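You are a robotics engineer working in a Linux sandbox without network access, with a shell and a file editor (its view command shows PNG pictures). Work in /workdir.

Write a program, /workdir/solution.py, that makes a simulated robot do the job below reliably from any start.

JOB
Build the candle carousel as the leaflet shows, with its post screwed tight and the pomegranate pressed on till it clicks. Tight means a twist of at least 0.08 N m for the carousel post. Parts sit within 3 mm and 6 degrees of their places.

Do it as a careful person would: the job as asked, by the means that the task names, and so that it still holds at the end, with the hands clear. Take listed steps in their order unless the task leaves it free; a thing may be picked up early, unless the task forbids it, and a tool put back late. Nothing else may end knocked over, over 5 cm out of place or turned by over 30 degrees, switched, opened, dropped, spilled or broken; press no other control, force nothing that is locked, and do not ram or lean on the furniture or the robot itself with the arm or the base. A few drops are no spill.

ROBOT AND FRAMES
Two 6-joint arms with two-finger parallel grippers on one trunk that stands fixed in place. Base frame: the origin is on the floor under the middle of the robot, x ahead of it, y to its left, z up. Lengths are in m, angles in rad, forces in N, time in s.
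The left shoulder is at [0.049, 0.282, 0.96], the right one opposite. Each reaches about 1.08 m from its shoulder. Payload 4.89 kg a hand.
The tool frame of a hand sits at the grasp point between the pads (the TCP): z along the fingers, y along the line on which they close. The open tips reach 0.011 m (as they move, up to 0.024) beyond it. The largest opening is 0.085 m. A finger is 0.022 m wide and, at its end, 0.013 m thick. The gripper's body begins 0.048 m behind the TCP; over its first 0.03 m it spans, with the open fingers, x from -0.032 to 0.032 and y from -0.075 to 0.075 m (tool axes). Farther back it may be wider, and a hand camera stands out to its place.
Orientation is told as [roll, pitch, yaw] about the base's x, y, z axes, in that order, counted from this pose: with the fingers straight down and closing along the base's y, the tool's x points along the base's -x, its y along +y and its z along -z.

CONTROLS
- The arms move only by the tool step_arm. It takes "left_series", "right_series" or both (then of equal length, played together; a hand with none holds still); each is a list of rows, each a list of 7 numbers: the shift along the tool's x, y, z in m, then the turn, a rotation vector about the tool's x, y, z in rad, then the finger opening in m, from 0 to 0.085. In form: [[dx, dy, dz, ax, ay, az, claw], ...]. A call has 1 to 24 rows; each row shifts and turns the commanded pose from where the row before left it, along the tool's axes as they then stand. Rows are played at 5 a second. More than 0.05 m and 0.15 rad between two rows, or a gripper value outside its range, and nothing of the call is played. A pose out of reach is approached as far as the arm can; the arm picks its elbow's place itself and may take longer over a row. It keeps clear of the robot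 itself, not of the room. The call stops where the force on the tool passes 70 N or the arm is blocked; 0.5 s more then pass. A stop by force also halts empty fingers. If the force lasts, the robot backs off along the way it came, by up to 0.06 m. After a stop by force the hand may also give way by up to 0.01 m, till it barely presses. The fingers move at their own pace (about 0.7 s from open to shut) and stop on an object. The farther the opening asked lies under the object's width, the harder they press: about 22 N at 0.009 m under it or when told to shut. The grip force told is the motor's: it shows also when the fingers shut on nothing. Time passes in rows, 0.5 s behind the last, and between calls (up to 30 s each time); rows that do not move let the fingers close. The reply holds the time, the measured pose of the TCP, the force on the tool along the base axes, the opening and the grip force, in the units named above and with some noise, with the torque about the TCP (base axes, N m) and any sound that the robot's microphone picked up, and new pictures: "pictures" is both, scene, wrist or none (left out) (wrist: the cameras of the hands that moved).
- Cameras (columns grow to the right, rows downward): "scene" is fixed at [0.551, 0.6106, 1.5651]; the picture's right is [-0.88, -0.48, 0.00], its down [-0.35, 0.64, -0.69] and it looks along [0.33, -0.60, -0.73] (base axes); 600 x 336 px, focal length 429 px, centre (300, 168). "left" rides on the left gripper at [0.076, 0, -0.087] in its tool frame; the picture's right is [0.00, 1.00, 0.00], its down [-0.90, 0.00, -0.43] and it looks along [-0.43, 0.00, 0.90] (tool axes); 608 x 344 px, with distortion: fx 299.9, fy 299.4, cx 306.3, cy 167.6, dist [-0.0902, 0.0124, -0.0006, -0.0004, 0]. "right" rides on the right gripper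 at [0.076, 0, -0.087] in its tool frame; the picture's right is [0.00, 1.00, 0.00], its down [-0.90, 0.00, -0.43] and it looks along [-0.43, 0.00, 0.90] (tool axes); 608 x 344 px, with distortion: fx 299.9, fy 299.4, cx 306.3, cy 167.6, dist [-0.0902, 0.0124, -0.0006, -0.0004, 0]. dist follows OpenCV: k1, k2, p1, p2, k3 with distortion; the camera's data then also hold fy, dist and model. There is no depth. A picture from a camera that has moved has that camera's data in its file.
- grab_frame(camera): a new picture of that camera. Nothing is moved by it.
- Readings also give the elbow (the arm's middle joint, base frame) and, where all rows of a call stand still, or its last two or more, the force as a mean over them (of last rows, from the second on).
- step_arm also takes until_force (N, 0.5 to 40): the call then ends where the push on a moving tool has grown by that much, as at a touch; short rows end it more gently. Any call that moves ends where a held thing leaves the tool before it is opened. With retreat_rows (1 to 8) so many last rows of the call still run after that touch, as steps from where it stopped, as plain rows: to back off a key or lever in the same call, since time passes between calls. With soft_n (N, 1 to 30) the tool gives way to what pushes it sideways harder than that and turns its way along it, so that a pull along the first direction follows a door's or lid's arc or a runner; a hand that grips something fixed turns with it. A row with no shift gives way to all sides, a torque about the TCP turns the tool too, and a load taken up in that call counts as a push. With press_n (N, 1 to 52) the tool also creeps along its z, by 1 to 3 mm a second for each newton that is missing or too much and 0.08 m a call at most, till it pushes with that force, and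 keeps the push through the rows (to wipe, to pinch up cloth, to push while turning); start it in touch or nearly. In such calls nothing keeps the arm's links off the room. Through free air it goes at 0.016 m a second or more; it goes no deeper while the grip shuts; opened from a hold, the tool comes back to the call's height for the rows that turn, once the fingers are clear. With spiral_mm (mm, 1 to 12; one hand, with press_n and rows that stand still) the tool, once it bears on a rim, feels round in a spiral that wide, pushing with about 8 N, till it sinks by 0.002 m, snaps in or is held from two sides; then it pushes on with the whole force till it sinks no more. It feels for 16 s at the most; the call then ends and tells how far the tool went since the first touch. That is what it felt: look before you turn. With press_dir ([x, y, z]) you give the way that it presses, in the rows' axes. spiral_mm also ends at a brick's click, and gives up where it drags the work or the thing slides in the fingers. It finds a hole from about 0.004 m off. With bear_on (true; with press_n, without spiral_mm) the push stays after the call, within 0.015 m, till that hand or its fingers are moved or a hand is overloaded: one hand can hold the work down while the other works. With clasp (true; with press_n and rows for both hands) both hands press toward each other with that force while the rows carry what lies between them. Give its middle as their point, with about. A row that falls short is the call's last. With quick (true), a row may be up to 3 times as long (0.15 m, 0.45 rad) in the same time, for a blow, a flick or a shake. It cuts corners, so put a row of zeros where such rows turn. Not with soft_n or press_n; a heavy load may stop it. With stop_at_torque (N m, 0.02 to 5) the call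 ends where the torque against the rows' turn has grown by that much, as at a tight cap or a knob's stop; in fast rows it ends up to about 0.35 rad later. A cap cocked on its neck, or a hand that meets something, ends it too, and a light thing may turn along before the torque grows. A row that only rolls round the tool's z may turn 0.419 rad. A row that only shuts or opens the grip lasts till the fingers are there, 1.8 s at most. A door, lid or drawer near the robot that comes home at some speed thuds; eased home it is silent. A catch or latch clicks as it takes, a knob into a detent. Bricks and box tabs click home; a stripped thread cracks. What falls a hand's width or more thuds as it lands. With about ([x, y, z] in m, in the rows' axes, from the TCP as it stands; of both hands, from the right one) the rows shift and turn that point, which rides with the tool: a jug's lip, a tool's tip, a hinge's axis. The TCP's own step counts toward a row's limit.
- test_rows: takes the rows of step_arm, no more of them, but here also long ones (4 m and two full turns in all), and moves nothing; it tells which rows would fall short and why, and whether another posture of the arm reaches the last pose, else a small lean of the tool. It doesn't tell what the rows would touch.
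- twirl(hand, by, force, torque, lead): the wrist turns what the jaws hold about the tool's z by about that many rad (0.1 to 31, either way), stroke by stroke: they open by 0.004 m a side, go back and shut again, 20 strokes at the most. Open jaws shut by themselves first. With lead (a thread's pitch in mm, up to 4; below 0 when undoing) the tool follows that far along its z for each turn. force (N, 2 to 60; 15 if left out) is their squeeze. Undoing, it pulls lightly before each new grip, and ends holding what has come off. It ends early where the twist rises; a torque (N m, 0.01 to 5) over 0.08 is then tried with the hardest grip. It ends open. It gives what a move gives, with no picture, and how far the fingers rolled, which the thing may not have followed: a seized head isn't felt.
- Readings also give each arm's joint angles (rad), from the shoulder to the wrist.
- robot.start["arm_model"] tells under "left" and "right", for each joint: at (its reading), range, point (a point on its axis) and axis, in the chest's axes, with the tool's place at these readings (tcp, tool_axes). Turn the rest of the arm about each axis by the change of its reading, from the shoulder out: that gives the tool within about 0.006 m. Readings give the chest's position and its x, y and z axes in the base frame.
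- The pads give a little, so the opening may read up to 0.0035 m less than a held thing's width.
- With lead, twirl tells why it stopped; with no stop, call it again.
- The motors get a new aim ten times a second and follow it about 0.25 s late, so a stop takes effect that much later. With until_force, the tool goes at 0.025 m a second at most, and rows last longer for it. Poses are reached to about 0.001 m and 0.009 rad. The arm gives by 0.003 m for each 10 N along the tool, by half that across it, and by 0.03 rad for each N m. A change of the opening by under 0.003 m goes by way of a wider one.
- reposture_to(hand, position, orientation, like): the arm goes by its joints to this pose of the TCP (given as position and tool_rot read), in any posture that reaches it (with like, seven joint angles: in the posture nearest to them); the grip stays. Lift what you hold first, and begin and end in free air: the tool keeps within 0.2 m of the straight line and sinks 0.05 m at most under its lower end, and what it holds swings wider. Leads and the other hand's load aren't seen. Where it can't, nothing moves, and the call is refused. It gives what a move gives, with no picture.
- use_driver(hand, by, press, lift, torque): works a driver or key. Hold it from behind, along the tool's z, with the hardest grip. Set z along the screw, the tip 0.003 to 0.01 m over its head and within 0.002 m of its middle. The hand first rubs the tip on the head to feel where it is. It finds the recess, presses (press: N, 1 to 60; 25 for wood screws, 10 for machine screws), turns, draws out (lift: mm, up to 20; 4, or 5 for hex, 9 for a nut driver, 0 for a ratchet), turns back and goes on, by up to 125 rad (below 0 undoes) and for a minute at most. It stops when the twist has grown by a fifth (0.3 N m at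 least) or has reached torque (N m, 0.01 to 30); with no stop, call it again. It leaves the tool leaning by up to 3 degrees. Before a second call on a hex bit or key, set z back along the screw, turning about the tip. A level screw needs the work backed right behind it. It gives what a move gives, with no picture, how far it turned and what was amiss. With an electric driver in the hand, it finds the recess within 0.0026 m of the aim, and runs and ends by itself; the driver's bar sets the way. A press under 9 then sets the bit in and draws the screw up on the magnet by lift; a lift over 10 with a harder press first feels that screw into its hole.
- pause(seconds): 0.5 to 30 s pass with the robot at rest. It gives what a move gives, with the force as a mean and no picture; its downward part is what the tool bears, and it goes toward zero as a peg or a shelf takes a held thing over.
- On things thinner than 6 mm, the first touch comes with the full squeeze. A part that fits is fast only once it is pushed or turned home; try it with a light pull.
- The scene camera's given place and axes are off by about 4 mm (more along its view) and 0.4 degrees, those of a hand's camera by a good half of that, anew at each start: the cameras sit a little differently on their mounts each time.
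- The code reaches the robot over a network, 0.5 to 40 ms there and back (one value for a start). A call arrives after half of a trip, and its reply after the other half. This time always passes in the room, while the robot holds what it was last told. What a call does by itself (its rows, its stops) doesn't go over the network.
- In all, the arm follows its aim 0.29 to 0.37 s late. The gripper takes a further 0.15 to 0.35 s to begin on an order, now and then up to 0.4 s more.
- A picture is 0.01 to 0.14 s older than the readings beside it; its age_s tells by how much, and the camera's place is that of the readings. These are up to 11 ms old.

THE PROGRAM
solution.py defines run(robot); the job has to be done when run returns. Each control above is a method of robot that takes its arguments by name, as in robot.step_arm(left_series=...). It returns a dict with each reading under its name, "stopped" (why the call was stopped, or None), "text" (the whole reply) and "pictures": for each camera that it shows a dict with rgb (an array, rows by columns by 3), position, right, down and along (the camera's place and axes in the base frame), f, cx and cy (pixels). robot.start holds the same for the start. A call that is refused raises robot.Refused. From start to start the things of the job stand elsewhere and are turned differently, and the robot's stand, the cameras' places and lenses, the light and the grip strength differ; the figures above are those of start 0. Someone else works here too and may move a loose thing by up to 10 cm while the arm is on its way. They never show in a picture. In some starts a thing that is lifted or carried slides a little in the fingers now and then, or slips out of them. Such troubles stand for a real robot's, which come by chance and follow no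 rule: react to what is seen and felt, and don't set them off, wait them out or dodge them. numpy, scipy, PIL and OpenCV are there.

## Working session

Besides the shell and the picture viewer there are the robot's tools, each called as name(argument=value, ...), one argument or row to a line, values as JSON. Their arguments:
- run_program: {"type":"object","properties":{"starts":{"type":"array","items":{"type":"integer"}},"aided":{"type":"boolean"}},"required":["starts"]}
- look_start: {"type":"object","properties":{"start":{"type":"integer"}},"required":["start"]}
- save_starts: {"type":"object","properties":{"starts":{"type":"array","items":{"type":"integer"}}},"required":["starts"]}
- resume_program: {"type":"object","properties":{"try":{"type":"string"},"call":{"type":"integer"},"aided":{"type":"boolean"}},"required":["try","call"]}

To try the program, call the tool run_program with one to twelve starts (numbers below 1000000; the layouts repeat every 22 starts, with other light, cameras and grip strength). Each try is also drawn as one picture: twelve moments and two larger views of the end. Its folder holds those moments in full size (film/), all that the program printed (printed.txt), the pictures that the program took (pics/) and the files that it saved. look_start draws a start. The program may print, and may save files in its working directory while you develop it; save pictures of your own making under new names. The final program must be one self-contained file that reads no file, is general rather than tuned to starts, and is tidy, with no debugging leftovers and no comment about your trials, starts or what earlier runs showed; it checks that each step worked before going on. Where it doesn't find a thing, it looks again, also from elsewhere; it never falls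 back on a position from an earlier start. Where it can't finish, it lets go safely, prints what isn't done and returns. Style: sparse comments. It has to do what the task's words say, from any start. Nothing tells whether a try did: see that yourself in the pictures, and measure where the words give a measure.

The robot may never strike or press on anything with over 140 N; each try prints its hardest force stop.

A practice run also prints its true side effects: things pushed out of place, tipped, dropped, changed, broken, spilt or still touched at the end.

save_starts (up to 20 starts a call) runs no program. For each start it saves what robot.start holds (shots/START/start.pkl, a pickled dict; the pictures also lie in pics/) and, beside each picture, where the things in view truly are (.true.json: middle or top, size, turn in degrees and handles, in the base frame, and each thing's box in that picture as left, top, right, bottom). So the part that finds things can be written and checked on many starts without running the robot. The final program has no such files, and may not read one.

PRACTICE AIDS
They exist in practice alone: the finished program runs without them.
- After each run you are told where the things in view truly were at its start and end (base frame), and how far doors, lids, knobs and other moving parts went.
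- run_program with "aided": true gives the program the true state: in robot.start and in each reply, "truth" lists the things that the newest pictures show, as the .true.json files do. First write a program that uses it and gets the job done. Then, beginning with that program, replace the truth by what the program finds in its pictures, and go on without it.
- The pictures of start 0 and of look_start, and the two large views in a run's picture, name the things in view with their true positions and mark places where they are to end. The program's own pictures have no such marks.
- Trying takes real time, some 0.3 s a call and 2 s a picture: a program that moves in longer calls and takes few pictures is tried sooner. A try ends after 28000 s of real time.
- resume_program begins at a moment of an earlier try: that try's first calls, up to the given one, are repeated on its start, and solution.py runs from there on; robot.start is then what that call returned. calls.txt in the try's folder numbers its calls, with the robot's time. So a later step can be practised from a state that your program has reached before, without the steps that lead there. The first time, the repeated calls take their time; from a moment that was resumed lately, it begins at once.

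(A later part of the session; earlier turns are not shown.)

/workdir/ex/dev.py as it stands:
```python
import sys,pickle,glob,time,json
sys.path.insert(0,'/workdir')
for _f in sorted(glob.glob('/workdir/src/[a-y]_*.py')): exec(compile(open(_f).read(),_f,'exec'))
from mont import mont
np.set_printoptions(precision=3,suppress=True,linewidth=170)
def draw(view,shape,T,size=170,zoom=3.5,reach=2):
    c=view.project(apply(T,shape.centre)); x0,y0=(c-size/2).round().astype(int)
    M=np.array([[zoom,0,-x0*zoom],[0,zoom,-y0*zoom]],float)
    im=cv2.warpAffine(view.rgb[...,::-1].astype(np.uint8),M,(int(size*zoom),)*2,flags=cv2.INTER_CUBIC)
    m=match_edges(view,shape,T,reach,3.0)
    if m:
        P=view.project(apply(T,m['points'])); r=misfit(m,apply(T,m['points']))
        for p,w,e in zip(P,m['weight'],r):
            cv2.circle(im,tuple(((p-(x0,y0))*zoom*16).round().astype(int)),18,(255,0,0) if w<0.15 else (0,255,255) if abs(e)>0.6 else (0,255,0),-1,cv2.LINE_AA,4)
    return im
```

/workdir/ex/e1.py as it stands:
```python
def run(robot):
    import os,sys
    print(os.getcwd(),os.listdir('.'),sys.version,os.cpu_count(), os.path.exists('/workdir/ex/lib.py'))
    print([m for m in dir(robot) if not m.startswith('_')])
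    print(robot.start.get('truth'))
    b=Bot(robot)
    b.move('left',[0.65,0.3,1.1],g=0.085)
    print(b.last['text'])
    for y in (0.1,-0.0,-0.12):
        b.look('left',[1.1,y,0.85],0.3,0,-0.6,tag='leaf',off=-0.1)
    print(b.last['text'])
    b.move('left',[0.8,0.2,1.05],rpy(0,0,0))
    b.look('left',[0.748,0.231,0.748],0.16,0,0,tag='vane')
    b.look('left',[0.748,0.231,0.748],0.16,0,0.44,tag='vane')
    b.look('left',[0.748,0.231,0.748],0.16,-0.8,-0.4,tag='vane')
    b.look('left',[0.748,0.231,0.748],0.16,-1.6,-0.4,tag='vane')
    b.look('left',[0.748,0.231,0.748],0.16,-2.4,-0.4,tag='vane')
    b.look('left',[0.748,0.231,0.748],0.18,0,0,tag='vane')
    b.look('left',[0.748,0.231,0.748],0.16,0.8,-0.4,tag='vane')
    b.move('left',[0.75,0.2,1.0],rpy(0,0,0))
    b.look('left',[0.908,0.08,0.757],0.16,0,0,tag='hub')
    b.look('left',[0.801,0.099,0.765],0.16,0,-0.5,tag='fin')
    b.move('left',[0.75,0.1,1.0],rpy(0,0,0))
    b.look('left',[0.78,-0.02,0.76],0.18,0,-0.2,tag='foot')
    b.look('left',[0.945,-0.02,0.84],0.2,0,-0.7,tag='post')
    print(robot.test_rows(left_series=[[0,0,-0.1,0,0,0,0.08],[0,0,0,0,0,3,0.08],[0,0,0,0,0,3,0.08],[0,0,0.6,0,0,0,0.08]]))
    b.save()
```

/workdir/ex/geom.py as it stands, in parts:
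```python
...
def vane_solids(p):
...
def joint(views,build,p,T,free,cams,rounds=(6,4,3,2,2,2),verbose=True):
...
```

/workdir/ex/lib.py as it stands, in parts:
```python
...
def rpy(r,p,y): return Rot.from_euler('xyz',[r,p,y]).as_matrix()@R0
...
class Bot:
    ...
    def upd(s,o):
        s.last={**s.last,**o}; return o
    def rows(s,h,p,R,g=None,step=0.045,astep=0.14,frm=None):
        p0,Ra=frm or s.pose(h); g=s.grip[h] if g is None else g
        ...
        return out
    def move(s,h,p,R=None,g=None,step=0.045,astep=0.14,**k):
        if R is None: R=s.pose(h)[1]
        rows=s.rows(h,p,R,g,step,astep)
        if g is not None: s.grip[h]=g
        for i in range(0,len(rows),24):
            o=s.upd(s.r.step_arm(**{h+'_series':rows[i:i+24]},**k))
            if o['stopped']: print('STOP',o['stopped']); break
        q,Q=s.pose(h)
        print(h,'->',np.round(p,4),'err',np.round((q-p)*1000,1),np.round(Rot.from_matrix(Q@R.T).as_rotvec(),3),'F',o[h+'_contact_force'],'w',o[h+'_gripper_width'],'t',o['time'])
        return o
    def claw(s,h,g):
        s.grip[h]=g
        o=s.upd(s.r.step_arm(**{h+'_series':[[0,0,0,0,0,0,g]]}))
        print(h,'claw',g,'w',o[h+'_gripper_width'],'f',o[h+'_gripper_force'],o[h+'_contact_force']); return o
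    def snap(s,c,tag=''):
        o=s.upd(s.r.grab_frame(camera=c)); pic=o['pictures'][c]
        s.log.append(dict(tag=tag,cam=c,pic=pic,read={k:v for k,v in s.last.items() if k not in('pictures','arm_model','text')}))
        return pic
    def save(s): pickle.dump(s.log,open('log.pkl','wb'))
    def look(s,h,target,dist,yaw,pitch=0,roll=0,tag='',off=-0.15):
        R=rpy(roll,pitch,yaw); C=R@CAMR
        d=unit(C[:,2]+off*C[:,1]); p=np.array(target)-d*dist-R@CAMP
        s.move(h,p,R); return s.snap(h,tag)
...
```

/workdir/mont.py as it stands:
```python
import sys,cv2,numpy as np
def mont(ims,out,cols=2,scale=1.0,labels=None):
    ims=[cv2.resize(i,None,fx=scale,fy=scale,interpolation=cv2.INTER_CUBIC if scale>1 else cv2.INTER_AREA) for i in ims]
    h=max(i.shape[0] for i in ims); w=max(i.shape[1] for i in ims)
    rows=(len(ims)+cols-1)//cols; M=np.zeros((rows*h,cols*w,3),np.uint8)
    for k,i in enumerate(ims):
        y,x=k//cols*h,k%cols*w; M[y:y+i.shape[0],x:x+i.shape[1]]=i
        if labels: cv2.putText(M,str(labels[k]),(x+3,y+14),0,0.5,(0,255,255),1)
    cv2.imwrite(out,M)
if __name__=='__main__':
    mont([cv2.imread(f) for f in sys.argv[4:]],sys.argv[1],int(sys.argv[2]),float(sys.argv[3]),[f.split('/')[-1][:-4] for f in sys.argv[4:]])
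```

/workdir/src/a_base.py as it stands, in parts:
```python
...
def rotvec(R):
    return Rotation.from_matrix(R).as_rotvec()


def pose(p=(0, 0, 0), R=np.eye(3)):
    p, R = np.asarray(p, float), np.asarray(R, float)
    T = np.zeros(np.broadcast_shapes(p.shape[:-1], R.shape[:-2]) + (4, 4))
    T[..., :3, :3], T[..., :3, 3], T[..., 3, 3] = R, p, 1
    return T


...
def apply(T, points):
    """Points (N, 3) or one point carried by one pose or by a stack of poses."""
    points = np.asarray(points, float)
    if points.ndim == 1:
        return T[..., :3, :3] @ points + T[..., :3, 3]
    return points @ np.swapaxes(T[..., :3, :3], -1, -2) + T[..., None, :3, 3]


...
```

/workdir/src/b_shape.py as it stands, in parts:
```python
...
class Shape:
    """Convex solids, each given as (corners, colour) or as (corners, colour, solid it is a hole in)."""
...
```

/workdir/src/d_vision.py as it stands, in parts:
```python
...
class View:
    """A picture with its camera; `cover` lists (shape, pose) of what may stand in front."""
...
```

```bash
cd /workdir; cat > ex/g1.py <<'E'
exec(open('/workdir/ex/geom.py').read())
L=pickle.load(open('/workdir/runs/005_start5/log.pkl','rb'))
V=[View(L[i]['pic'],pose([-0.0001,-0.0018,0.0001],rot([-0.002,0.002,0]))) for i in range(21,32)]
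for v in V: v.cam=0
L0=pickle.load(open('/workdir/runs/004_start0/log.pkl','rb'))
V0=[View(l['pic']) for l in L0 if l['tag']=='vane']
for v in V0: v.cam=1
names='th,x0,x1,H,c,tw,tl,zb,beta,xb,xa,half,r1,r2,r3,tb,xt,rs,s1,s2,s3,s4,s5'.split(',')
p=[3,12,48,20,2.5,11,10,5,42,30,0,31,77,82,88,2.5,0,0,0,0,0,0,0]
T=[pose((0.68,-0.138,0.7575),rot(Z*-np.pi/2)@rot(Y*0.07))]
vs=[(0,v) for v in V]
p,T=joint(vs,vane_solids,p,T,[],0,(8,6,4))
p,T=joint(vs,vane_solids,p,T,[2,7,8,9,10,11,12,13,14],0,(6,6,4,4,3,2))
T0=pose((0.748,0.231,0.748),rot(Z*np.radians(-46))@rot(X*-0.43)@rot(Y*0.18))@pose((-0.05,0,-0.005))
best=None
for T0 in (pose((0.748,0.231,0.748),rot(Z*np.radians(-46))@rot(Y*0.18)@rot(X*-0.43))@pose((-0.051,0,-0.004)),):
    _,T1=joint([(0,v) for v in V0],vane_solids,p,[T0],[],0,(12,10,8,6,4))
vs+=[(1,v) for v in V0]; T+=T1
p,T=joint(vs,vane_solids,p,T,[0,2,3,4,5,6,7,8,9,10,11,12,13,14,15,17],2,(4,4,3,3,2,2,2))
print(dict(zip(names,p.round(2).tolist()))); print(T[0],T[1])
for v in (V[0],V0[0]): e=inv(v.given)@v.T; print(e[:3,3]*1000,rotvec(e[:3,:3])*1000)
sh=Shape(vane_solids(p)); print(sh.corners.min(0)*1000,sh.corners.max(0)*1000,apply(T[0],sh.centre),apply(T[1],sh.centre))
mont([draw(vs[i][1],sh,T[vs[i][0]],190,3.1) for i in (0,1,3,4,7,11,13,14,17)],'/workdir/v.png',3)
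pickle.dump((p,T),open('/workdir/ex/g1.pkl','wb'))
E
time python3 ex/g1.py
```

```text
8 3987 med 0.839 0.98
6 4140 med 0.809 0.99
4 4095 med 0.798 0.98
6 4099 med 0.637 0.99
6 4159 med 0.622 0.98
4 4143 med 0.59 0.98
4 4142 med 0.588 0.98
3 4143 med 0.566 0.97
2 4137 med 0.481 0.94
12 2508 med 0.27 0.98
10 2504 med 0.286 0.99
8 2494 med 0.288 0.99
6 2490 med 0.281 0.98
4 2490 med 0.276 0.98
4 6621 med 0.215 0.98
4 6621 med 0.212 0.98
3 6646 med 0.205 0.98
3 6630 med 0.205 0.98
2 6630 med 0.191 0.96
2 6607 med 0.187 0.96
2 6595 med 0.188 0.96
{'th': 2.61, 'x0': 12.0, 'x1': 49.67, 'H': 19.22, 'c': 4.28, 'tw': 11.6, 'tl': 11.35, 'zb': 3.94, 'beta': 40.62, 'xb': 31.3, 'xa': -0.12, 'half': 31.43, 'r1': 79.01, 'r2': 83.68, 'r3': 90.12, 'tb': 1.92, 'xt': 0.0, 'rs': 0.3, 's1': 0.0, 's2': 0.0, 's3': 0.0, 's4': 0.0, 's5': 0.0}
[[-0.004  1.     0.025  0.68 ]
 [-0.998 -0.003 -0.067 -0.136]
 [-0.067 -0.025  0.997  0.76 ]
 [ 0.     0.     0.     1.   ]] [[ 0.672  0.596  0.44   0.712]
 [-0.709  0.689  0.15   0.267]
 [-0.214 -0.413  0.886  0.756]
 [ 0.     0.     0.     1.   ]]
[ 0.047 -1.193 -0.003] [ 2.781 -2.733  3.839]
[ 1.013 -1.171 -0.568] [-7.208 -6.572  3.963]
[ 12.    -25.945 -11.352] [89.985 25.945 19.221] [ 0.68  -0.187  0.76 ] [0.748 0.231 0.749]
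real	0m8.014s
user	0m9.174s
sys	0m0.595s
```

View /workdir/v.png

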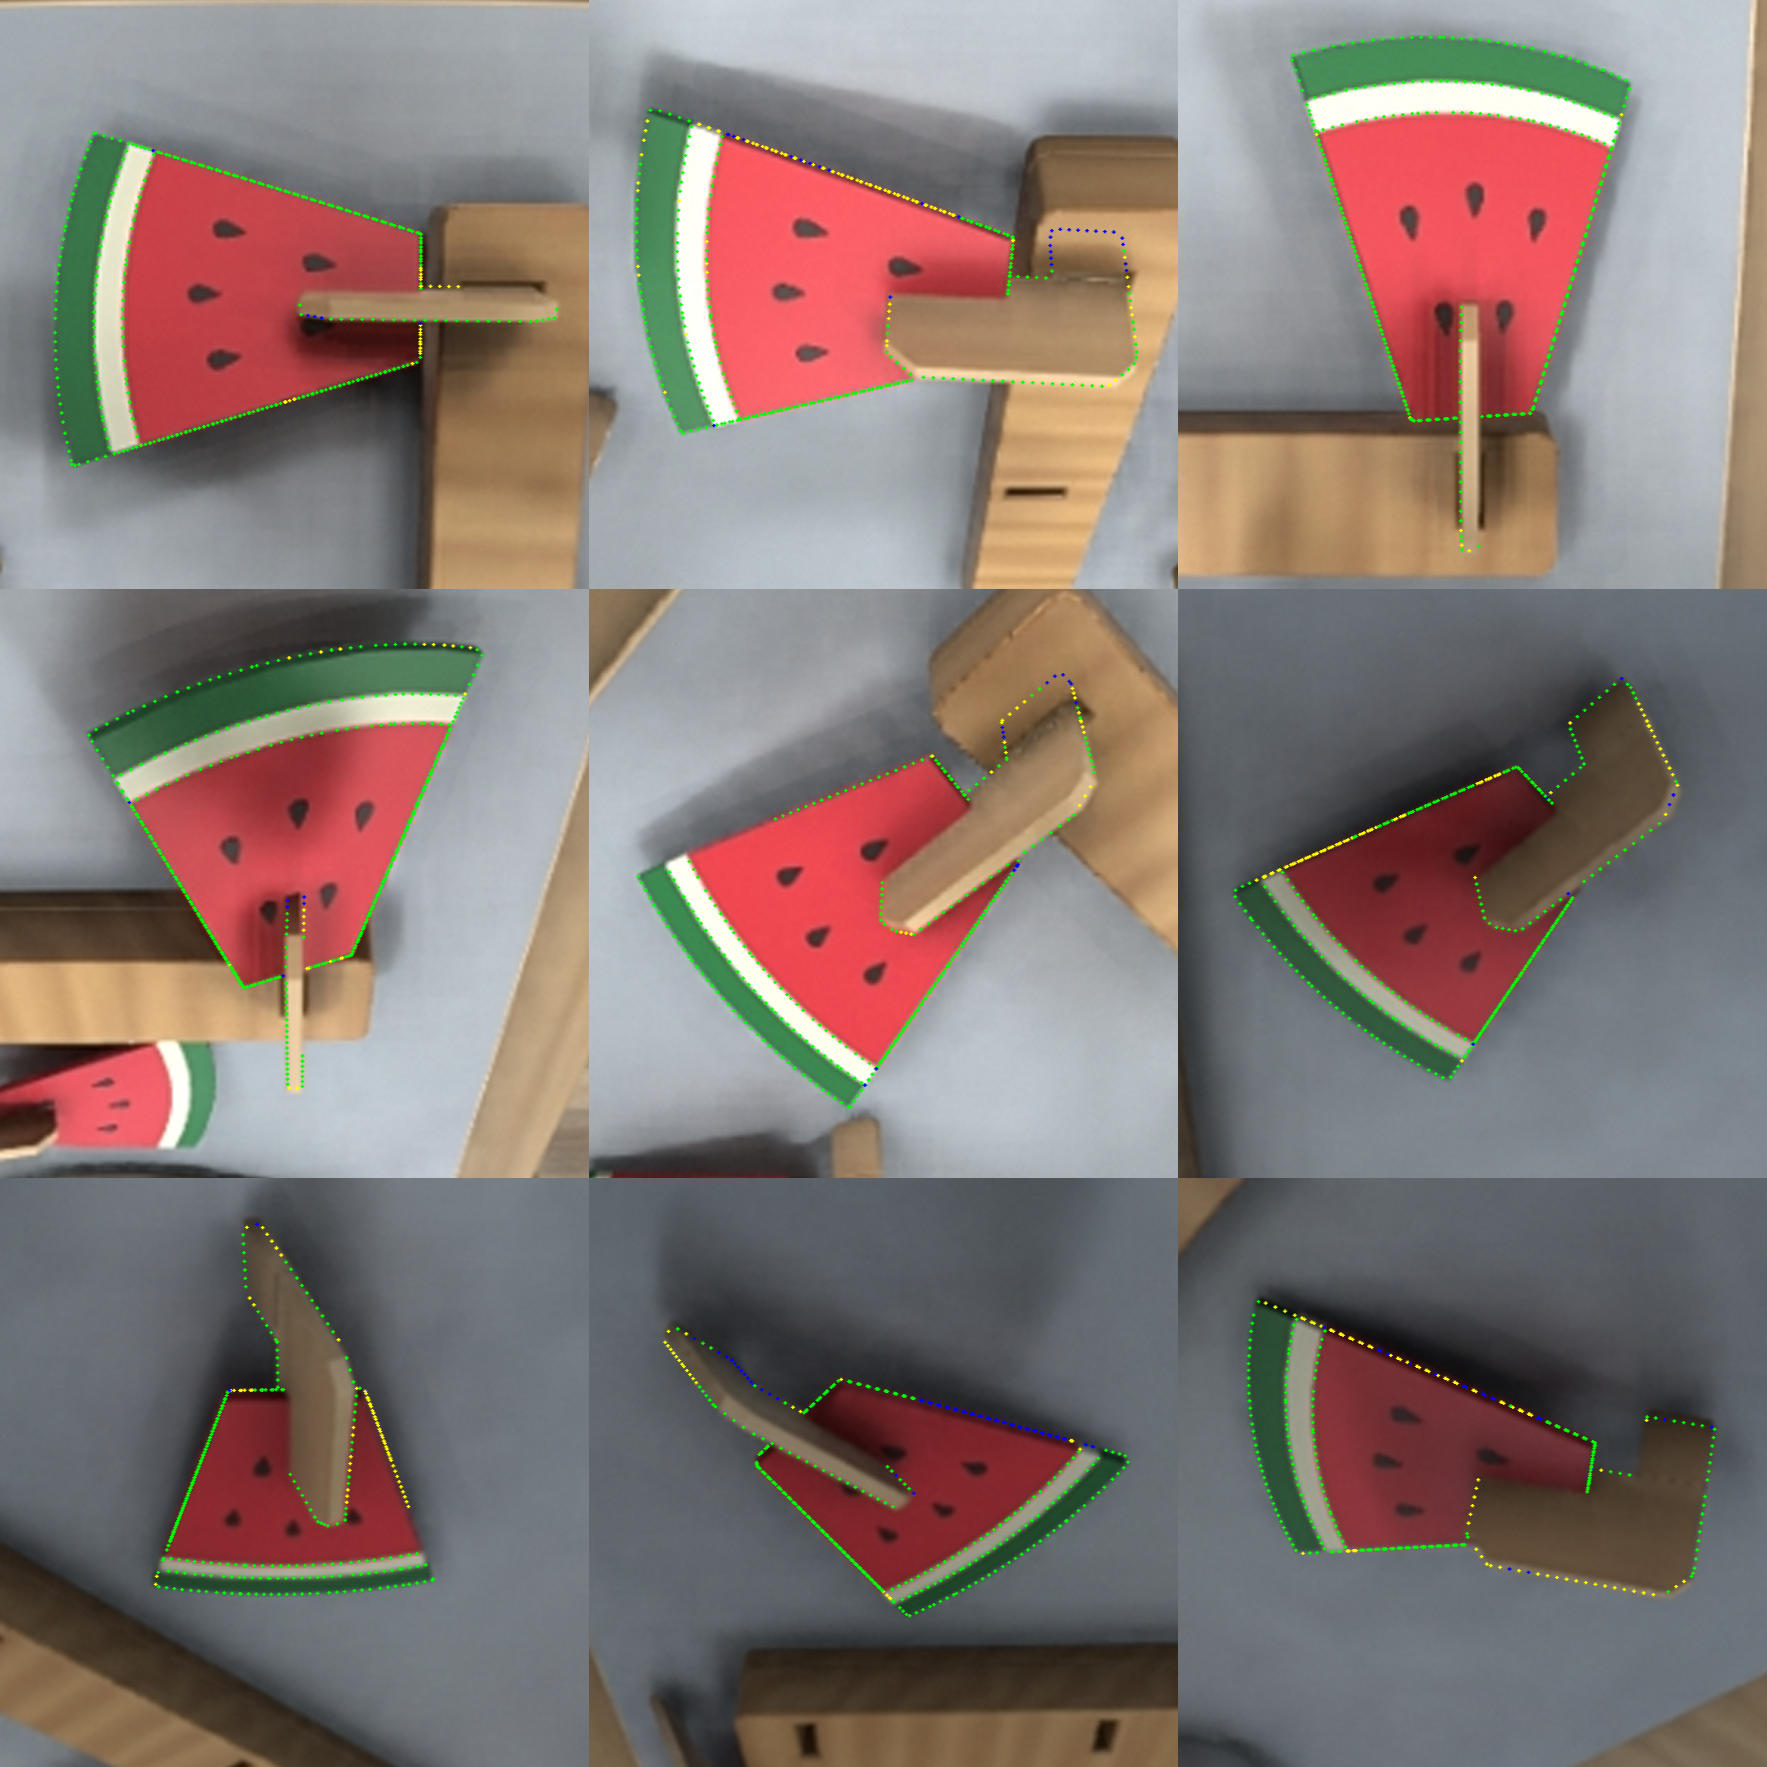

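```bash
cd /workdir; python3 - <<'E'
s=open('ex/lib.py').read()
s=s.replace("def move(s,h,p,R=None,g=None,step=0.045,astep=0.14,**k):","def move(s,h,p,R=None,g=None,step=0.045,astep=0.14,settle=2,v=False,**k):")
s=s.replace("        if g is not None: s.grip[h]=g\n","        if g is not None: s.grip[h]=g\n        if not k: rows+=[[0,0,0,0,0,0,s.grip[h]]]*settle\n")
s=s.replace("        print(h,'->'","        if v or k or np.linalg.norm(q-p)>0.004: print(h,'->'")
s=s.replace("        return o\n    def claw","        if k: print(s.extra(o))\n        return o\n    def extra(s,o): return [l for l in o['text'].split('\\n') if not l.startswith(('left','right','chest','time'))]\n    def exact(s,h,p,R,tol=0.0004):\n        for i in range(5):\n            s.move(h,p,R,settle=1)\n            if np.linalg.norm((s.pose(h)[0]-p)[:2])<tol: break\n        print('exact',i,np.round((s.pose(h)[0]-p)*1000,1))\n    def claw")
s=s.replace("[[0,0,0,0,0,0,g]]}","[[0,0,0,0,0,0,g]]*2}")
open('ex/lib.py','w').write(s)
E
cat > ex/e3.py <<'E'
def run(robot):
    b=Bot(robot); L,Rt='left','right'
    F=np.array([0.73,0.03,0.76])
    for h,sg in((L,1),(Rt,-1)):
        b.move(h,[0.7,0.1*sg,0.95],rpy(0,0,0))
        for yaw,pitch,d in((0,0.2,0.2),(-1.5,-0.3,0.2),(-2.4,0.3,0.2),(0,-0.5,0.2),(1.2,0.3,0.22)):
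            b.look(h,F,d,yaw*sg,pitch,tag='foot')
        b.move(h,[0.65,0.25*sg,0.95],rpy(0,0,0))
    R=rpy(0,-0.2,-0.44); P=np.array([0.895,0.03,0.858])
    b.move(L,P+[0,0,0.08],R,g=0.04); b.snap(L,'post'); b.exact(L,P+[0,0,0.02],R); b.exact(L,P,R)
    b.claw(L,0); b.snap(L,'postheld')
    b.move(L,P+[0,0,0.05],R,step=0.015,v=True); b.snap(L,'postheld')
    b.move(L,[0.73,0.03,0.94],R)
    b.move(Rt,[0.73,-0.12,0.86],rpy(0,-0.9,1.57)); b.snap(Rt,'postheld')
    b.move(L,[0.73,0.09,0.92],rpy(0,-1.2,-1.57)); b.snap(Rt,'postheld')
    b.move(L,[0.73,0.12,0.90],rpy(0,-1.6,-1.57)); b.snap(Rt,'postheld')
    b.move(L,[0.73,0.03,0.94],R)
    b.move(Rt,[0.73,-0.06,0.81],rpy(0,-0.9,1.57))
    b.exact(L,[0.73,0.03,0.858+0.034],R); b.snap(Rt,'postheld'); b.snap(L,'postheld')
    b.move(L,[0.73,0.03,0.87],R,step=0.003,until_force=3); b.snap(Rt,'postheld')
    b.upd(robot.pause(seconds=0.5)); print(b.last['left_position'],b.last['left_contact_force'])
    b.save()
E
cat ex/lib.py ex/e3.py > solution.py; (top -b -d 20 -n 8 | grep -A4 "PID" > top.txt &)
```

```text
(no output)
```

run_program(
  starts=[5,27,1],
)

```text
start 5: the program ran to its end; ended at 79 s after 56 calls; force stops 0; side effects: carousel post is still touched; picture: runs/006_start5/film.png
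truly, at the start (base frame, m): red tealight middle [0.702, 0.34, 0.751], turned 91.0 degrees; red tealight middle [0.946, 0.378, 0.749], turned 58.0 degrees; red tealight middle [0.838, 0.015, 0.751], turned 180.0 degrees; red tealight middle [0.884, -0.27, 0.751], turned 45.0 degrees; slotted wooden hub middle [0.916, 0.156, 0.748], turned 145.0 degrees; melon vane middle [0.657, 0.172, 0.748], turned -150.0 degrees; melon vane middle [0.824, 0.373, 0.743], turned -66.0 degrees; melon vane middle [0.868, 0.247, 0.748], turned 176.0 degrees; melon vane middle [0.68, -0.186, 0.759], turned -90.0 degrees; melon vane middle [0.729, -0.285, 0.748], turned -105.0 degrees; melon vane middle [0.738, -0.095, 0.748], turned 173.0 degrees; carousel post middle [0.895, 0.03, 0.817], turned 0.0 degrees; pomegranate finial middle [0.818, -0.094, 0.765], turned 165.0 degrees; marble carousel foot middle [0.73, 0.03, 0.753], turned -90.0 degrees; carousel board middle [0.785, 0.03, 0.746], turned -90.0 degrees
truly, at the end (base frame, m): red tealight middle [0.702, 0.34, 0.751], turned 91.0 degrees; red tealight middle [0.946, 0.378, 0.749], turned 58.0 degrees; red tealight middle [0.838, 0.015, 0.751], turned 180.0 degrees; red tealight middle [0.884, -0.27, 0.751], turned 45.0 degrees; slotted wooden hub middle [0.916, 0.156, 0.748], turned 145.0 degrees; melon vane middle [0.657, 0.172, 0.748], turned -150.0 degrees; melon vane middle [0.824, 0.373, 0.743], turned -66.0 degrees; melon vane middle [0.868, 0.247, 0.748], turned 176.0 degrees; melon vane middle [0.68, -0.186, 0.759], turned -90.0 degrees; melon vane middle [0.729, -0.285, 0.748], turned -105.0 degrees; melon vane middle [0.738, -0.095, 0.748], turned 173.0 degrees; carousel post middle [0.73, 0.03, 0.845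], turned -1.0 degrees; pomegranate finial middle [0.818, -0.094, 0.765], turned 165.0 degrees; marble carousel foot middle [0.73, 0.03, 0.753], turned -90.0 degrees; carousel board middle [0.785, 0.03, 0.746], turned -90.0 degrees; carousel leaflet middle [1.076, -0.07, 0.863], turned -90.0 degrees
exact 4 [-0.4  0.4  0.4]
exact 4 [-0.6  0.7  0.4]
left claw 0 w 0.0159 f 28.9 [0.7, -0.3, -0.1]
left -> [0.895 0.03  0.908] err [ 0.3 -1.5 -0.3] [-0.001  0.005 -0.003] F [-1.1, 0.5, 0.5] w 0.0159 t 59.7
left -> [0.73 0.12 0.9 ] err [-1.7 -8.   4.2] [ 0.092  0.001 -0.   ] F [0.2, 0.7, -0.3] w 0.0159 t 69.9
left -> [0.73 0.03 0.94] err [ -1.4  80.9 -35.8] [-1.137 -0.726 -0.942] F [0.8, -0.5, -0.9] w 0.0159 t 70.8
exact 1 [ 0.  -0.2 -0.5]
STOP stopped in row 4 (left hand): the force on the tool changed by as much as was asked; the commanded pose now lies on the row's line, as far along as the tool got
left -> [0.73 0.03 0.87] err [-0.2 -0.2 16. ] [ 0.003 -0.    -0.001] F [-0.5, 0.0, -0.7] w 0.0159 t 78.3
["stopped in row 4 (left hand): the force on the tool changed by as much as was asked; the commanded pose now lies on the row's line, as far along as the tool got"]
[0.7297, 0.0298, 0.8861] [-0.1, 0.0, -0.9]

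start 27: the program ran to its end; ended at 78 s after 53 calls; force stops 0; side effects: carousel post is still touched; picture: runs/006_start27/film.png
truly, at the start (base frame, m): red tealight middle [0.702, 0.34, 0.751], turned 91.0 degrees; red tealight middle [0.946, 0.378, 0.749], turned 58.0 degrees; red tealight middle [0.838, 0.015, 0.751], turned 180.0 degrees; red tealight middle [0.884, -0.27, 0.751], turned 45.0 degrees; slotted wooden hub middle [0.916, 0.156, 0.748], turned 145.0 degrees; melon vane middle [0.657, 0.172, 0.748], turned -150.0 degrees; melon vane middle [0.824, 0.373, 0.743], turned -66.0 degrees; melon vane middle [0.868, 0.247, 0.748], turned 176.0 degrees; melon vane middle [0.68, -0.186, 0.759], turned -90.0 degrees; melon vane middle [0.729, -0.285, 0.748], turned -105.0 degrees; melon vane middle [0.738, -0.095, 0.748], turned 173.0 degrees; carousel post middle [0.895, 0.03, 0.817], turned 0.0 degrees; pomegranate finial middle [0.818, -0.094, 0.765], turned 165.0 degrees; marble carousel foot middle [0.73, 0.03, 0.753], turned -90.0 degrees; carousel board middle [0.785, 0.03, 0.746], turned -90.0 degrees
truly, at the end (base frame, m): red tealight middle [0.702, 0.34, 0.751], turned 91.0 degrees; red tealight middle [0.946, 0.378, 0.749], turned 58.0 degrees; red tealight middle [0.838, 0.015, 0.751], turned 180.0 degrees; red tealight middle [0.884, -0.27, 0.751], turned 45.0 degrees; slotted wooden hub middle [0.916, 0.156, 0.748], turned 145.0 degrees; melon vane middle [0.657, 0.172, 0.748], turned -150.0 degrees; melon vane middle [0.824, 0.373, 0.743], turned -66.0 degrees; melon vane middle [0.868, 0.247, 0.748], turned 176.0 degrees; melon vane middle [0.68, -0.186, 0.759], turned -90.0 degrees; melon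 vane middle [0.729, -0.285, 0.748], turned -105.0 degrees; melon vane middle [0.738, -0.095, 0.748], turned 173.0 degrees; carousel post middle [0.73, 0.03, 0.839], turned 0.0 degrees; pomegranate finial middle [0.818, -0.094, 0.765], turned 165.0 degrees; marble carousel foot middle [0.73, 0.03, 0.753], turned -90.0 degrees; carousel board middle [0.785, 0.03, 0.746], turned -90.0 degrees; carousel leaflet middle [1.076, -0.07, 0.863], turned -90.0 degrees
exact 0 [0.1 0.  1.2]
exact 2 [ 0.1  0.2 -0.5]
left claw 0 w 0.0162 f 45.2 [-0.7, -0.3, -0.1]
left -> [0.895 0.03  0.908] err [-1.  -0.2 -0.6] [-0.002 -0.008  0.   ] F [0.1, 0.4, -0.6] w 0.0162 t 53.5
left -> [0.73 0.03 0.94] err [  0.2  85.  -38.3] [-1.176 -0.748 -0.887] F [0.1, -0.4, -0.3] w 0.0162 t 65.7
left -> [0.73  0.03  0.892] err [ 0.4 83.8  9.4] [-1.173 -0.745 -0.877] F [0.3, 0.4, -0.2] w 0.0162 t 68.1
left -> [0.73  0.03  0.892] err [-0.1 83.3  9.4] [-1.157 -0.733 -0.87 ] F [1.1, 0.1, -1.0] w 0.0162 t 69.0
left -> [0.73  0.03  0.892] err [-0.2 82.5  9.1] [-1.143 -0.73  -0.864] F [-0.6, -0.6, 0.2] w 0.0162 t 70.1
left -> [0.73  0.03  0.892] err [ 0.5 81.7  9.2] [-1.136 -0.716 -0.853] F [-0.1, -0.8, -0.7] w 0.0162 t 71.0
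exact 4 [-0.7  0.2  0.1]
STOP stopped in row 7 (left hand): the force on the tool changed by as much as was asked; the commanded pose now lies on the row's line, as far along as the tool got
left -> [0.73 0.03 0.87] err [ 0.  -0.2  9.8] [-0.002  0.001  0.002] F [-0.1, -0.3, 0.6] w 0.0162 t 76.4
["stopped in row 7 (left hand): the force on the tool changed by as much as was asked; the commanded pose now lies on the row's line, as far along as the tool got"]
[0.73, 0.0298, 0.8798] [0.7, 0.7, 0.4]

start 1: the program ran to its end; ended at 83 s after 58 calls; force stops 0; side effects: carousel post is still touched; picture: runs/006_start1/film.png
truly, at the start (base frame, m): red tealight middle [0.902, 0.375, 0.751], turned -27.0 degrees; red tealight middle [0.837, 0.339, 0.751], turned 58.0 degrees; red tealight middle [0.668, -0.226, 0.751], turned 129.0 degrees; red tealight middle [0.753, -0.099, 0.751], turned 67.0 degrees; slotted wooden hub middle [0.914, 0.132, 0.748], turned -85.0 degrees; melon vane middle [0.921, 0.214, 0.745], turned -2.0 degrees; melon vane middle [0.728, 0.149, 0.748], turned -2.0 degrees; melon vane middle [0.81, 0.246, 0.759], turned 90.0 degrees; melon vane middle [0.642, -0.112, 0.755], turned -62.0 degrees; melon vane middle [0.745, -0.186, 0.759], turned -90.0 degrees; melon vane middle [0.775, -0.292, 0.748], turned -23.0 degrees; carousel post middle [0.895, 0.03, 0.817], turned 0.0 degrees; pomegranate finial middle [0.899, -0.141, 0.765], turned 80.0 degrees; marble carousel foot middle [0.73, 0.03, 0.753], turned -90.0 degrees; carousel board middle [0.785, 0.03, 0.746], turned -90.0 degrees
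truly, at the end (base frame, m): red tealight middle [0.902, 0.375, 0.751], turned -27.0 degrees; red tealight middle [0.837, 0.339, 0.751], turned 59.0 degrees; red tealight middle [0.668, -0.226, 0.751], turned 129.0 degrees; red tealight middle [0.753, -0.099, 0.751], turned 67.0 degrees; slotted wooden hub middle [0.914, 0.132, 0.748], turned -85.0 degrees; melon vane middle [0.921, 0.214, 0.745], turned -2.0 degrees; melon vane middle [0.728, 0.149, 0.748], turned -2.0 degrees; melon vane middle [0.81, 0.246, 0.759], turned 90.0 degrees; melon vane middle [0.642, -0.112, 0.755], turned -62.0 degrees; melon vane middle [0.745, -0.186, 0.759], turned -90.0 degrees; carousel post middle [0.729, 0.03, 0.844], turned 0.0 degrees; pomegranate finial middle [0.899, -0.141, 0.765], turned 80.0 degrees; marble carousel foot middle [0.73, 0.03, 0.753], turned -90.0 degrees; carousel board middle [0.785, 0.03, 0.746], turned -90.0 degrees; carousel leaflet middle [1.07, 0.03, 0.863], turned -90.0 degrees
left -> [0.729  0.0439 0.8648] err [ 2.3 -3.3 -0.3] [-0.     0.002 -0.001] F [0.5, 0.4, 0.3] w 0.0854 t 7.8
right -> [ 0.7  -0.1   0.95] err [ 1.1  4.9 -1.5] [0. 0. 0.] F [-0.8, -0.1, -0.7] w 0.085 t 23.6
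right -> [0.729  0.0161 0.8648] err [-1.5 -5.   0.7] [-0.007  0.     0.001] F [0.9, -1.0, -0.1] w 0.085 t 29.1
exact 4 [ 0.1 -1.2  0. ]
exact 3 [-0.1  0.  -0.4]
left claw 0 w 0.016 f 33.6 [-0.3, -0.1, 0.5]
left -> [0.895 0.03  0.908] err [ 0.5 -0.4  0.4] [-0.003  0.003 -0.003] F [0.0, 0.3, -0.7] w 0.016 t 59.4
left -> [0.73 0.12 0.9 ] err [ 0.6 -8.1  4.3] [0.096 0.002 0.006] F [-0.5, -0.2, -0.5] w 0.016 t 69.7
left -> [0.73 0.03 0.94] err [  1.1  80.6 -35.6] [-1.134 -0.724 -0.947] F [-0.5, -0.5, 0.0] w 0.016 t 70.7
exact 4 [-0.9 -0.8 -0.1]
STOP stopped in row 5 (left hand): the force on the tool changed by as much as was asked; the commanded pose now lies on the row's line, as far along as the tool got
left -> [0.73 0.03 0.87] err [-0.6 -0.6 15.1] [ 0.004 -0.001  0.003] F [0.3, -0.2, -1.4] w 0.016 t 81.7
["stopped in row 5 (left hand): the force on the tool changed by as much as was asked; the commanded pose now lies on the row's line, as far along as the tool got"]
[0.7294, 0.0294, 0.8853] [0.2, -0.3, -1.6]
```

```bash
cd /workdir; ls runs; head -12 top.txt
```

```text
002_start5
004_start0
005_start5
006_start1
006_start27
006_start5
  PID USER      PR  NI    VIRT    RES    SHR S  %CPU  %MEM     TIME+ COMMAND
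    1 root      10 -10   66904  12684   9996 S   0.0   0.3   0:07.43 process_a+
    2 root      20   0       0      0      0 S   0.0   0.0   0:00.00 kthreadd
    3 root      20   0       0      0      0 S   0.0   0.0   0:00.00 pool_work+
    4 root       0 -20       0      0      0 I   0.0   0.0   0:00.00 kworker/R+
--
  PID USER      PR  NI    VIRT    RES    SHR S  %CPU  %MEM     TIME+ COMMAND
  440 root      20   0   23596  17856   5544 S   0.6   0.4   0:09.96 python3.13
 1201 root      20   0       0      0      0 I   0.2   0.0   0:01.88 kdamond.0
    1 root      10 -10   66904  12684   9996 S   0.2   0.3   0:07.47 process_a+
   39 root      20   0       0      0      0 S   0.0   0.0   0:00.07 kcompactd0
--
```

```bash
cd /workdir; python3 -c "
import pickle,numpy as np
from mont import mont
L=pickle.load(open('runs/006_start27/log.pkl','rb'));L2=pickle.load(open('runs/006_start5/log.pkl','rb'))
print([(i,l['tag']) for i,l in enumerate(L)])
g=lambda l:l['pic']['rgb'][...,::-1]
mont([g(L[i])[:,130:480] for i in range(10,19)]+[g(L2[18])[:,130:480]],'v.png',4,1.35)
mont([g(L[15])[60:260,220:400],g(L[18])[60:260,220:400],g(L2[18])[60:260,220:400]],'v2.png',3,3.3)
"
```

```text
[(0, 'foot'), (1, 'foot'), (2, 'foot'), (3, 'foot'), (4, 'foot'), (5, 'foot'), (6, 'foot'), (7, 'foot'), (8, 'foot'), (9, 'foot'), (10, 'post'), (11, 'postheld'), (12, 'postheld'), (13, 'postheld'), (14, 'postheld'), (15, 'postheld'), (16, 'postheld'), (17, 'postheld'), (18, 'postheld')]
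```

View /workdir/v.png

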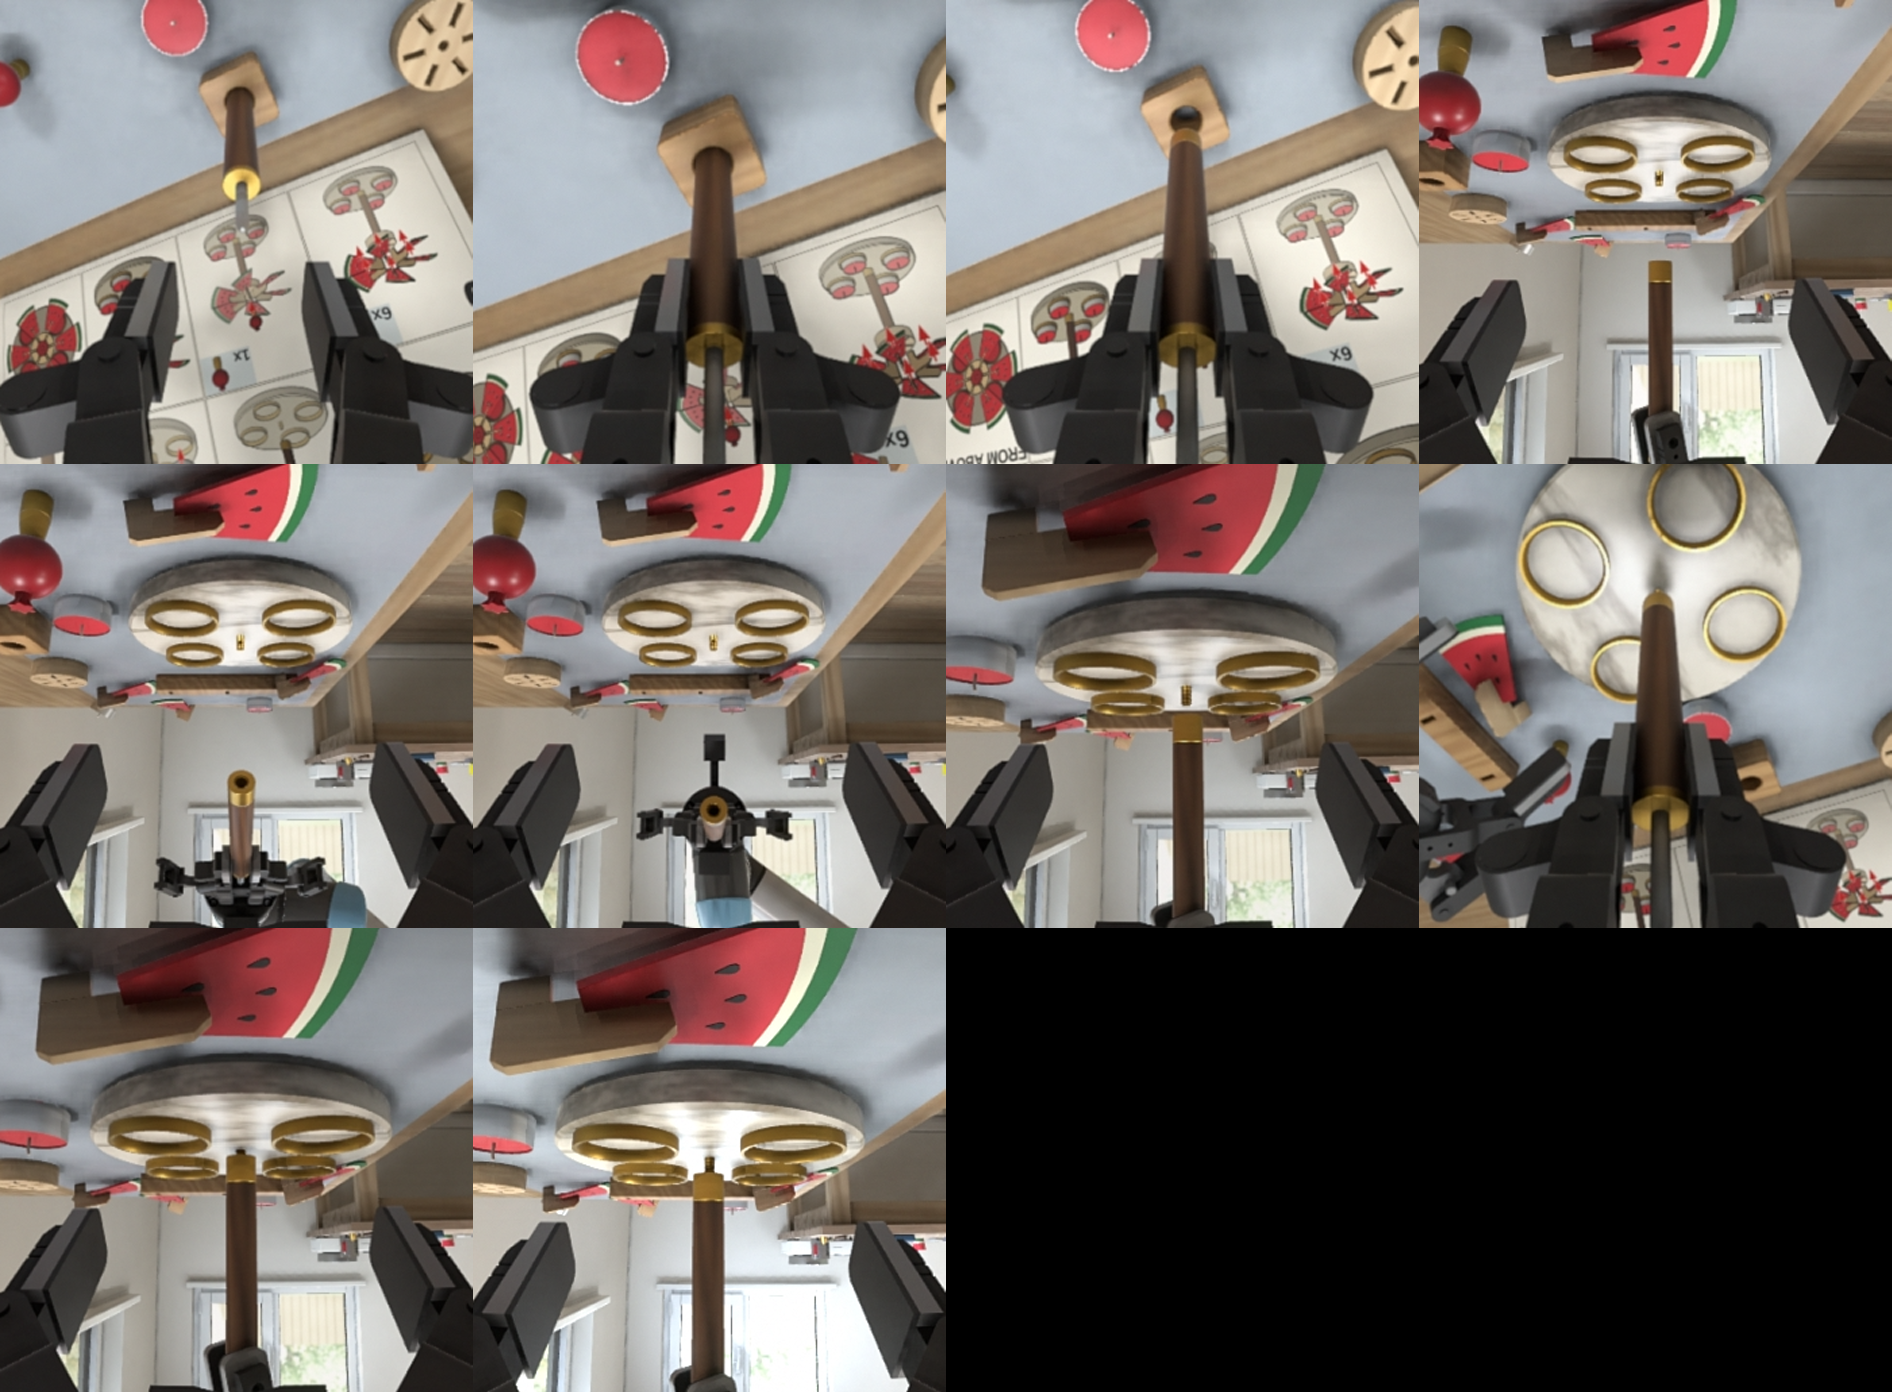

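View /workdir/v2.png

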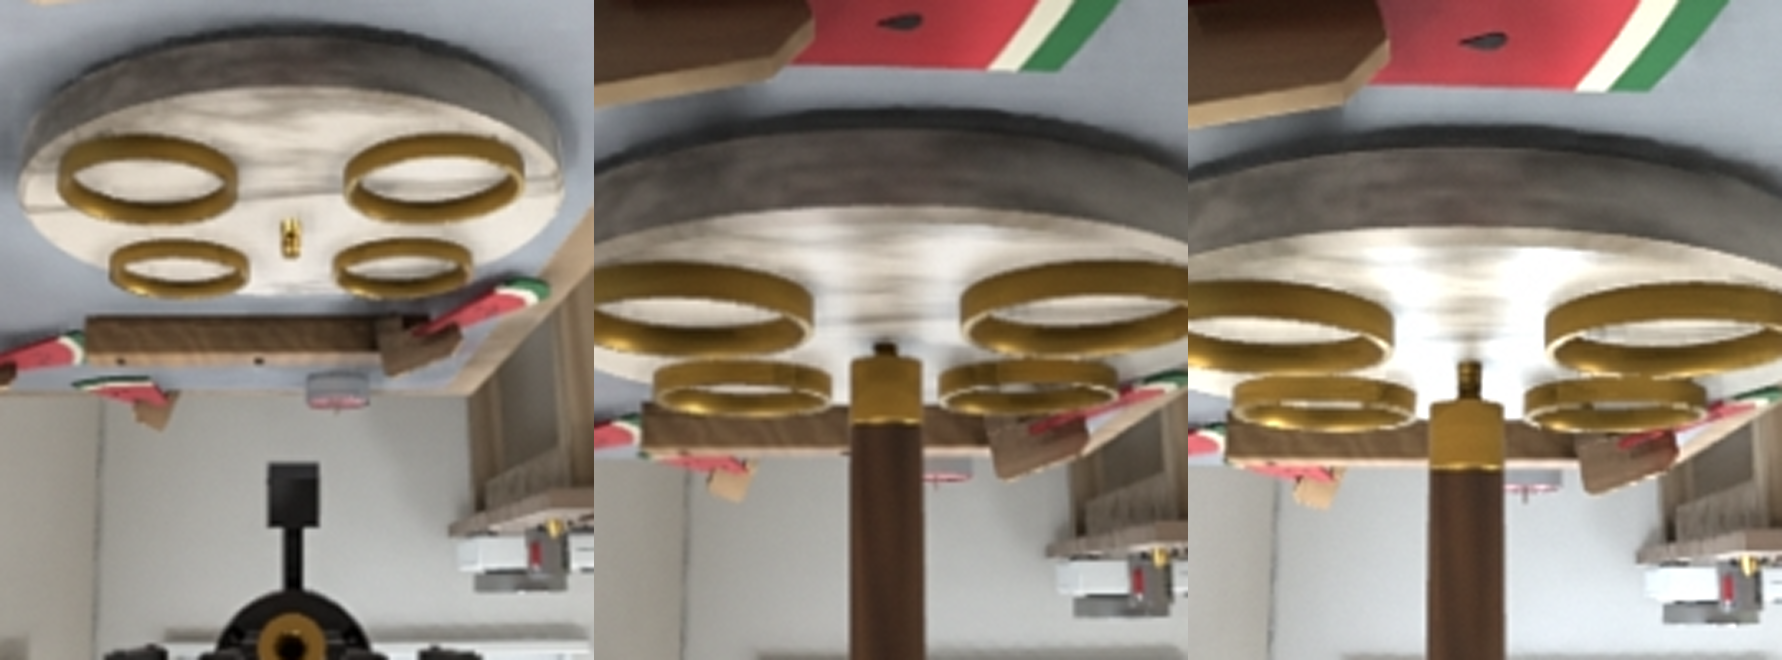

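```bash
cd /workdir; cat > ex/e4.py <<'E'
def run(robot):
    b=Bot(robot); L,Rt='left','right'; b.grip[L]=0.0
    b.upd(robot.pause(seconds=0.5))
    b.claw(L,0.024); b.snap(Rt,'postfree')
    b.claw(L,0.04); b.snap(Rt,'postfree')
    R=rpy(0,0,-0.44)
    b.move(L,[0.73,0.03,0.90],step=0.02); b.move(L,[0.73,0.03,0.90],R); b.snap(L,'postfree')
    b.exact(L,[0.73,0.03,0.885],R); b.claw(L,0.006); b.snap(Rt,'postfree')
    for k in range(4):
        o=b.upd(robot.twirl(hand=L,by=12,force=15,torque=0.12,lead=1.0)); print(o['time'],o['left_position'],o['left_tool_rot'],o['left_gripper_width'],o['left_ft_torque'],b.extra(o),o['stopped'],[k for k in o if not k.startswith(('left_','right_'))]); b.snap(Rt,'screw')
        if 'tight' in o['text'] or 'twist' in o['text']: break
    b.grip[L]=0.04
    b.claw(L,0.04); p,Q=b.pose(L); b.move(L,p+[0,0,0.07]); b.move(L,[0.73,0.03,0.96],rpy(0,0,-0.4)); b.snap(Rt,'poston')
    b.move(L,[0.7,0.25,0.96],rpy(0,0,0))
    b.move(Rt,[0.73,-0.10,0.93],rpy(0,-0.9,1.57)); b.snap(Rt,'poston')
    # tealight by left, shown to right
    b.move(L,[0.702,0.34,0.82],rpy(0,0,0),g=0.06); b.snap(L,'tea')
    b.exact(L,[0.702,0.34,0.767],rpy(0,0,0)); b.claw(L,0.03); b.snap(L,'teaheld')
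    b.move(L,[0.702,0.34,0.95]); b.snap(L,'teaheld'); b.move(L,[0.73,0.0,0.98],rpy(0,0,-0.3)); b.snap(Rt,'teaheld')
    b.move(L,[0.73,0.01,0.99],rpy(0,-1.0,-1.2)); b.snap(Rt,'teaheld')
    b.move(L,[0.73,0.1,0.97],rpy(0,0,-0.78))
    b.move(Rt,[0.70,-0.06,0.82],rpy(0,-0.8,1.57))
    b.save()
E
cat ex/lib.py ex/e4.py > solution.py
```

```text
(no output)
```

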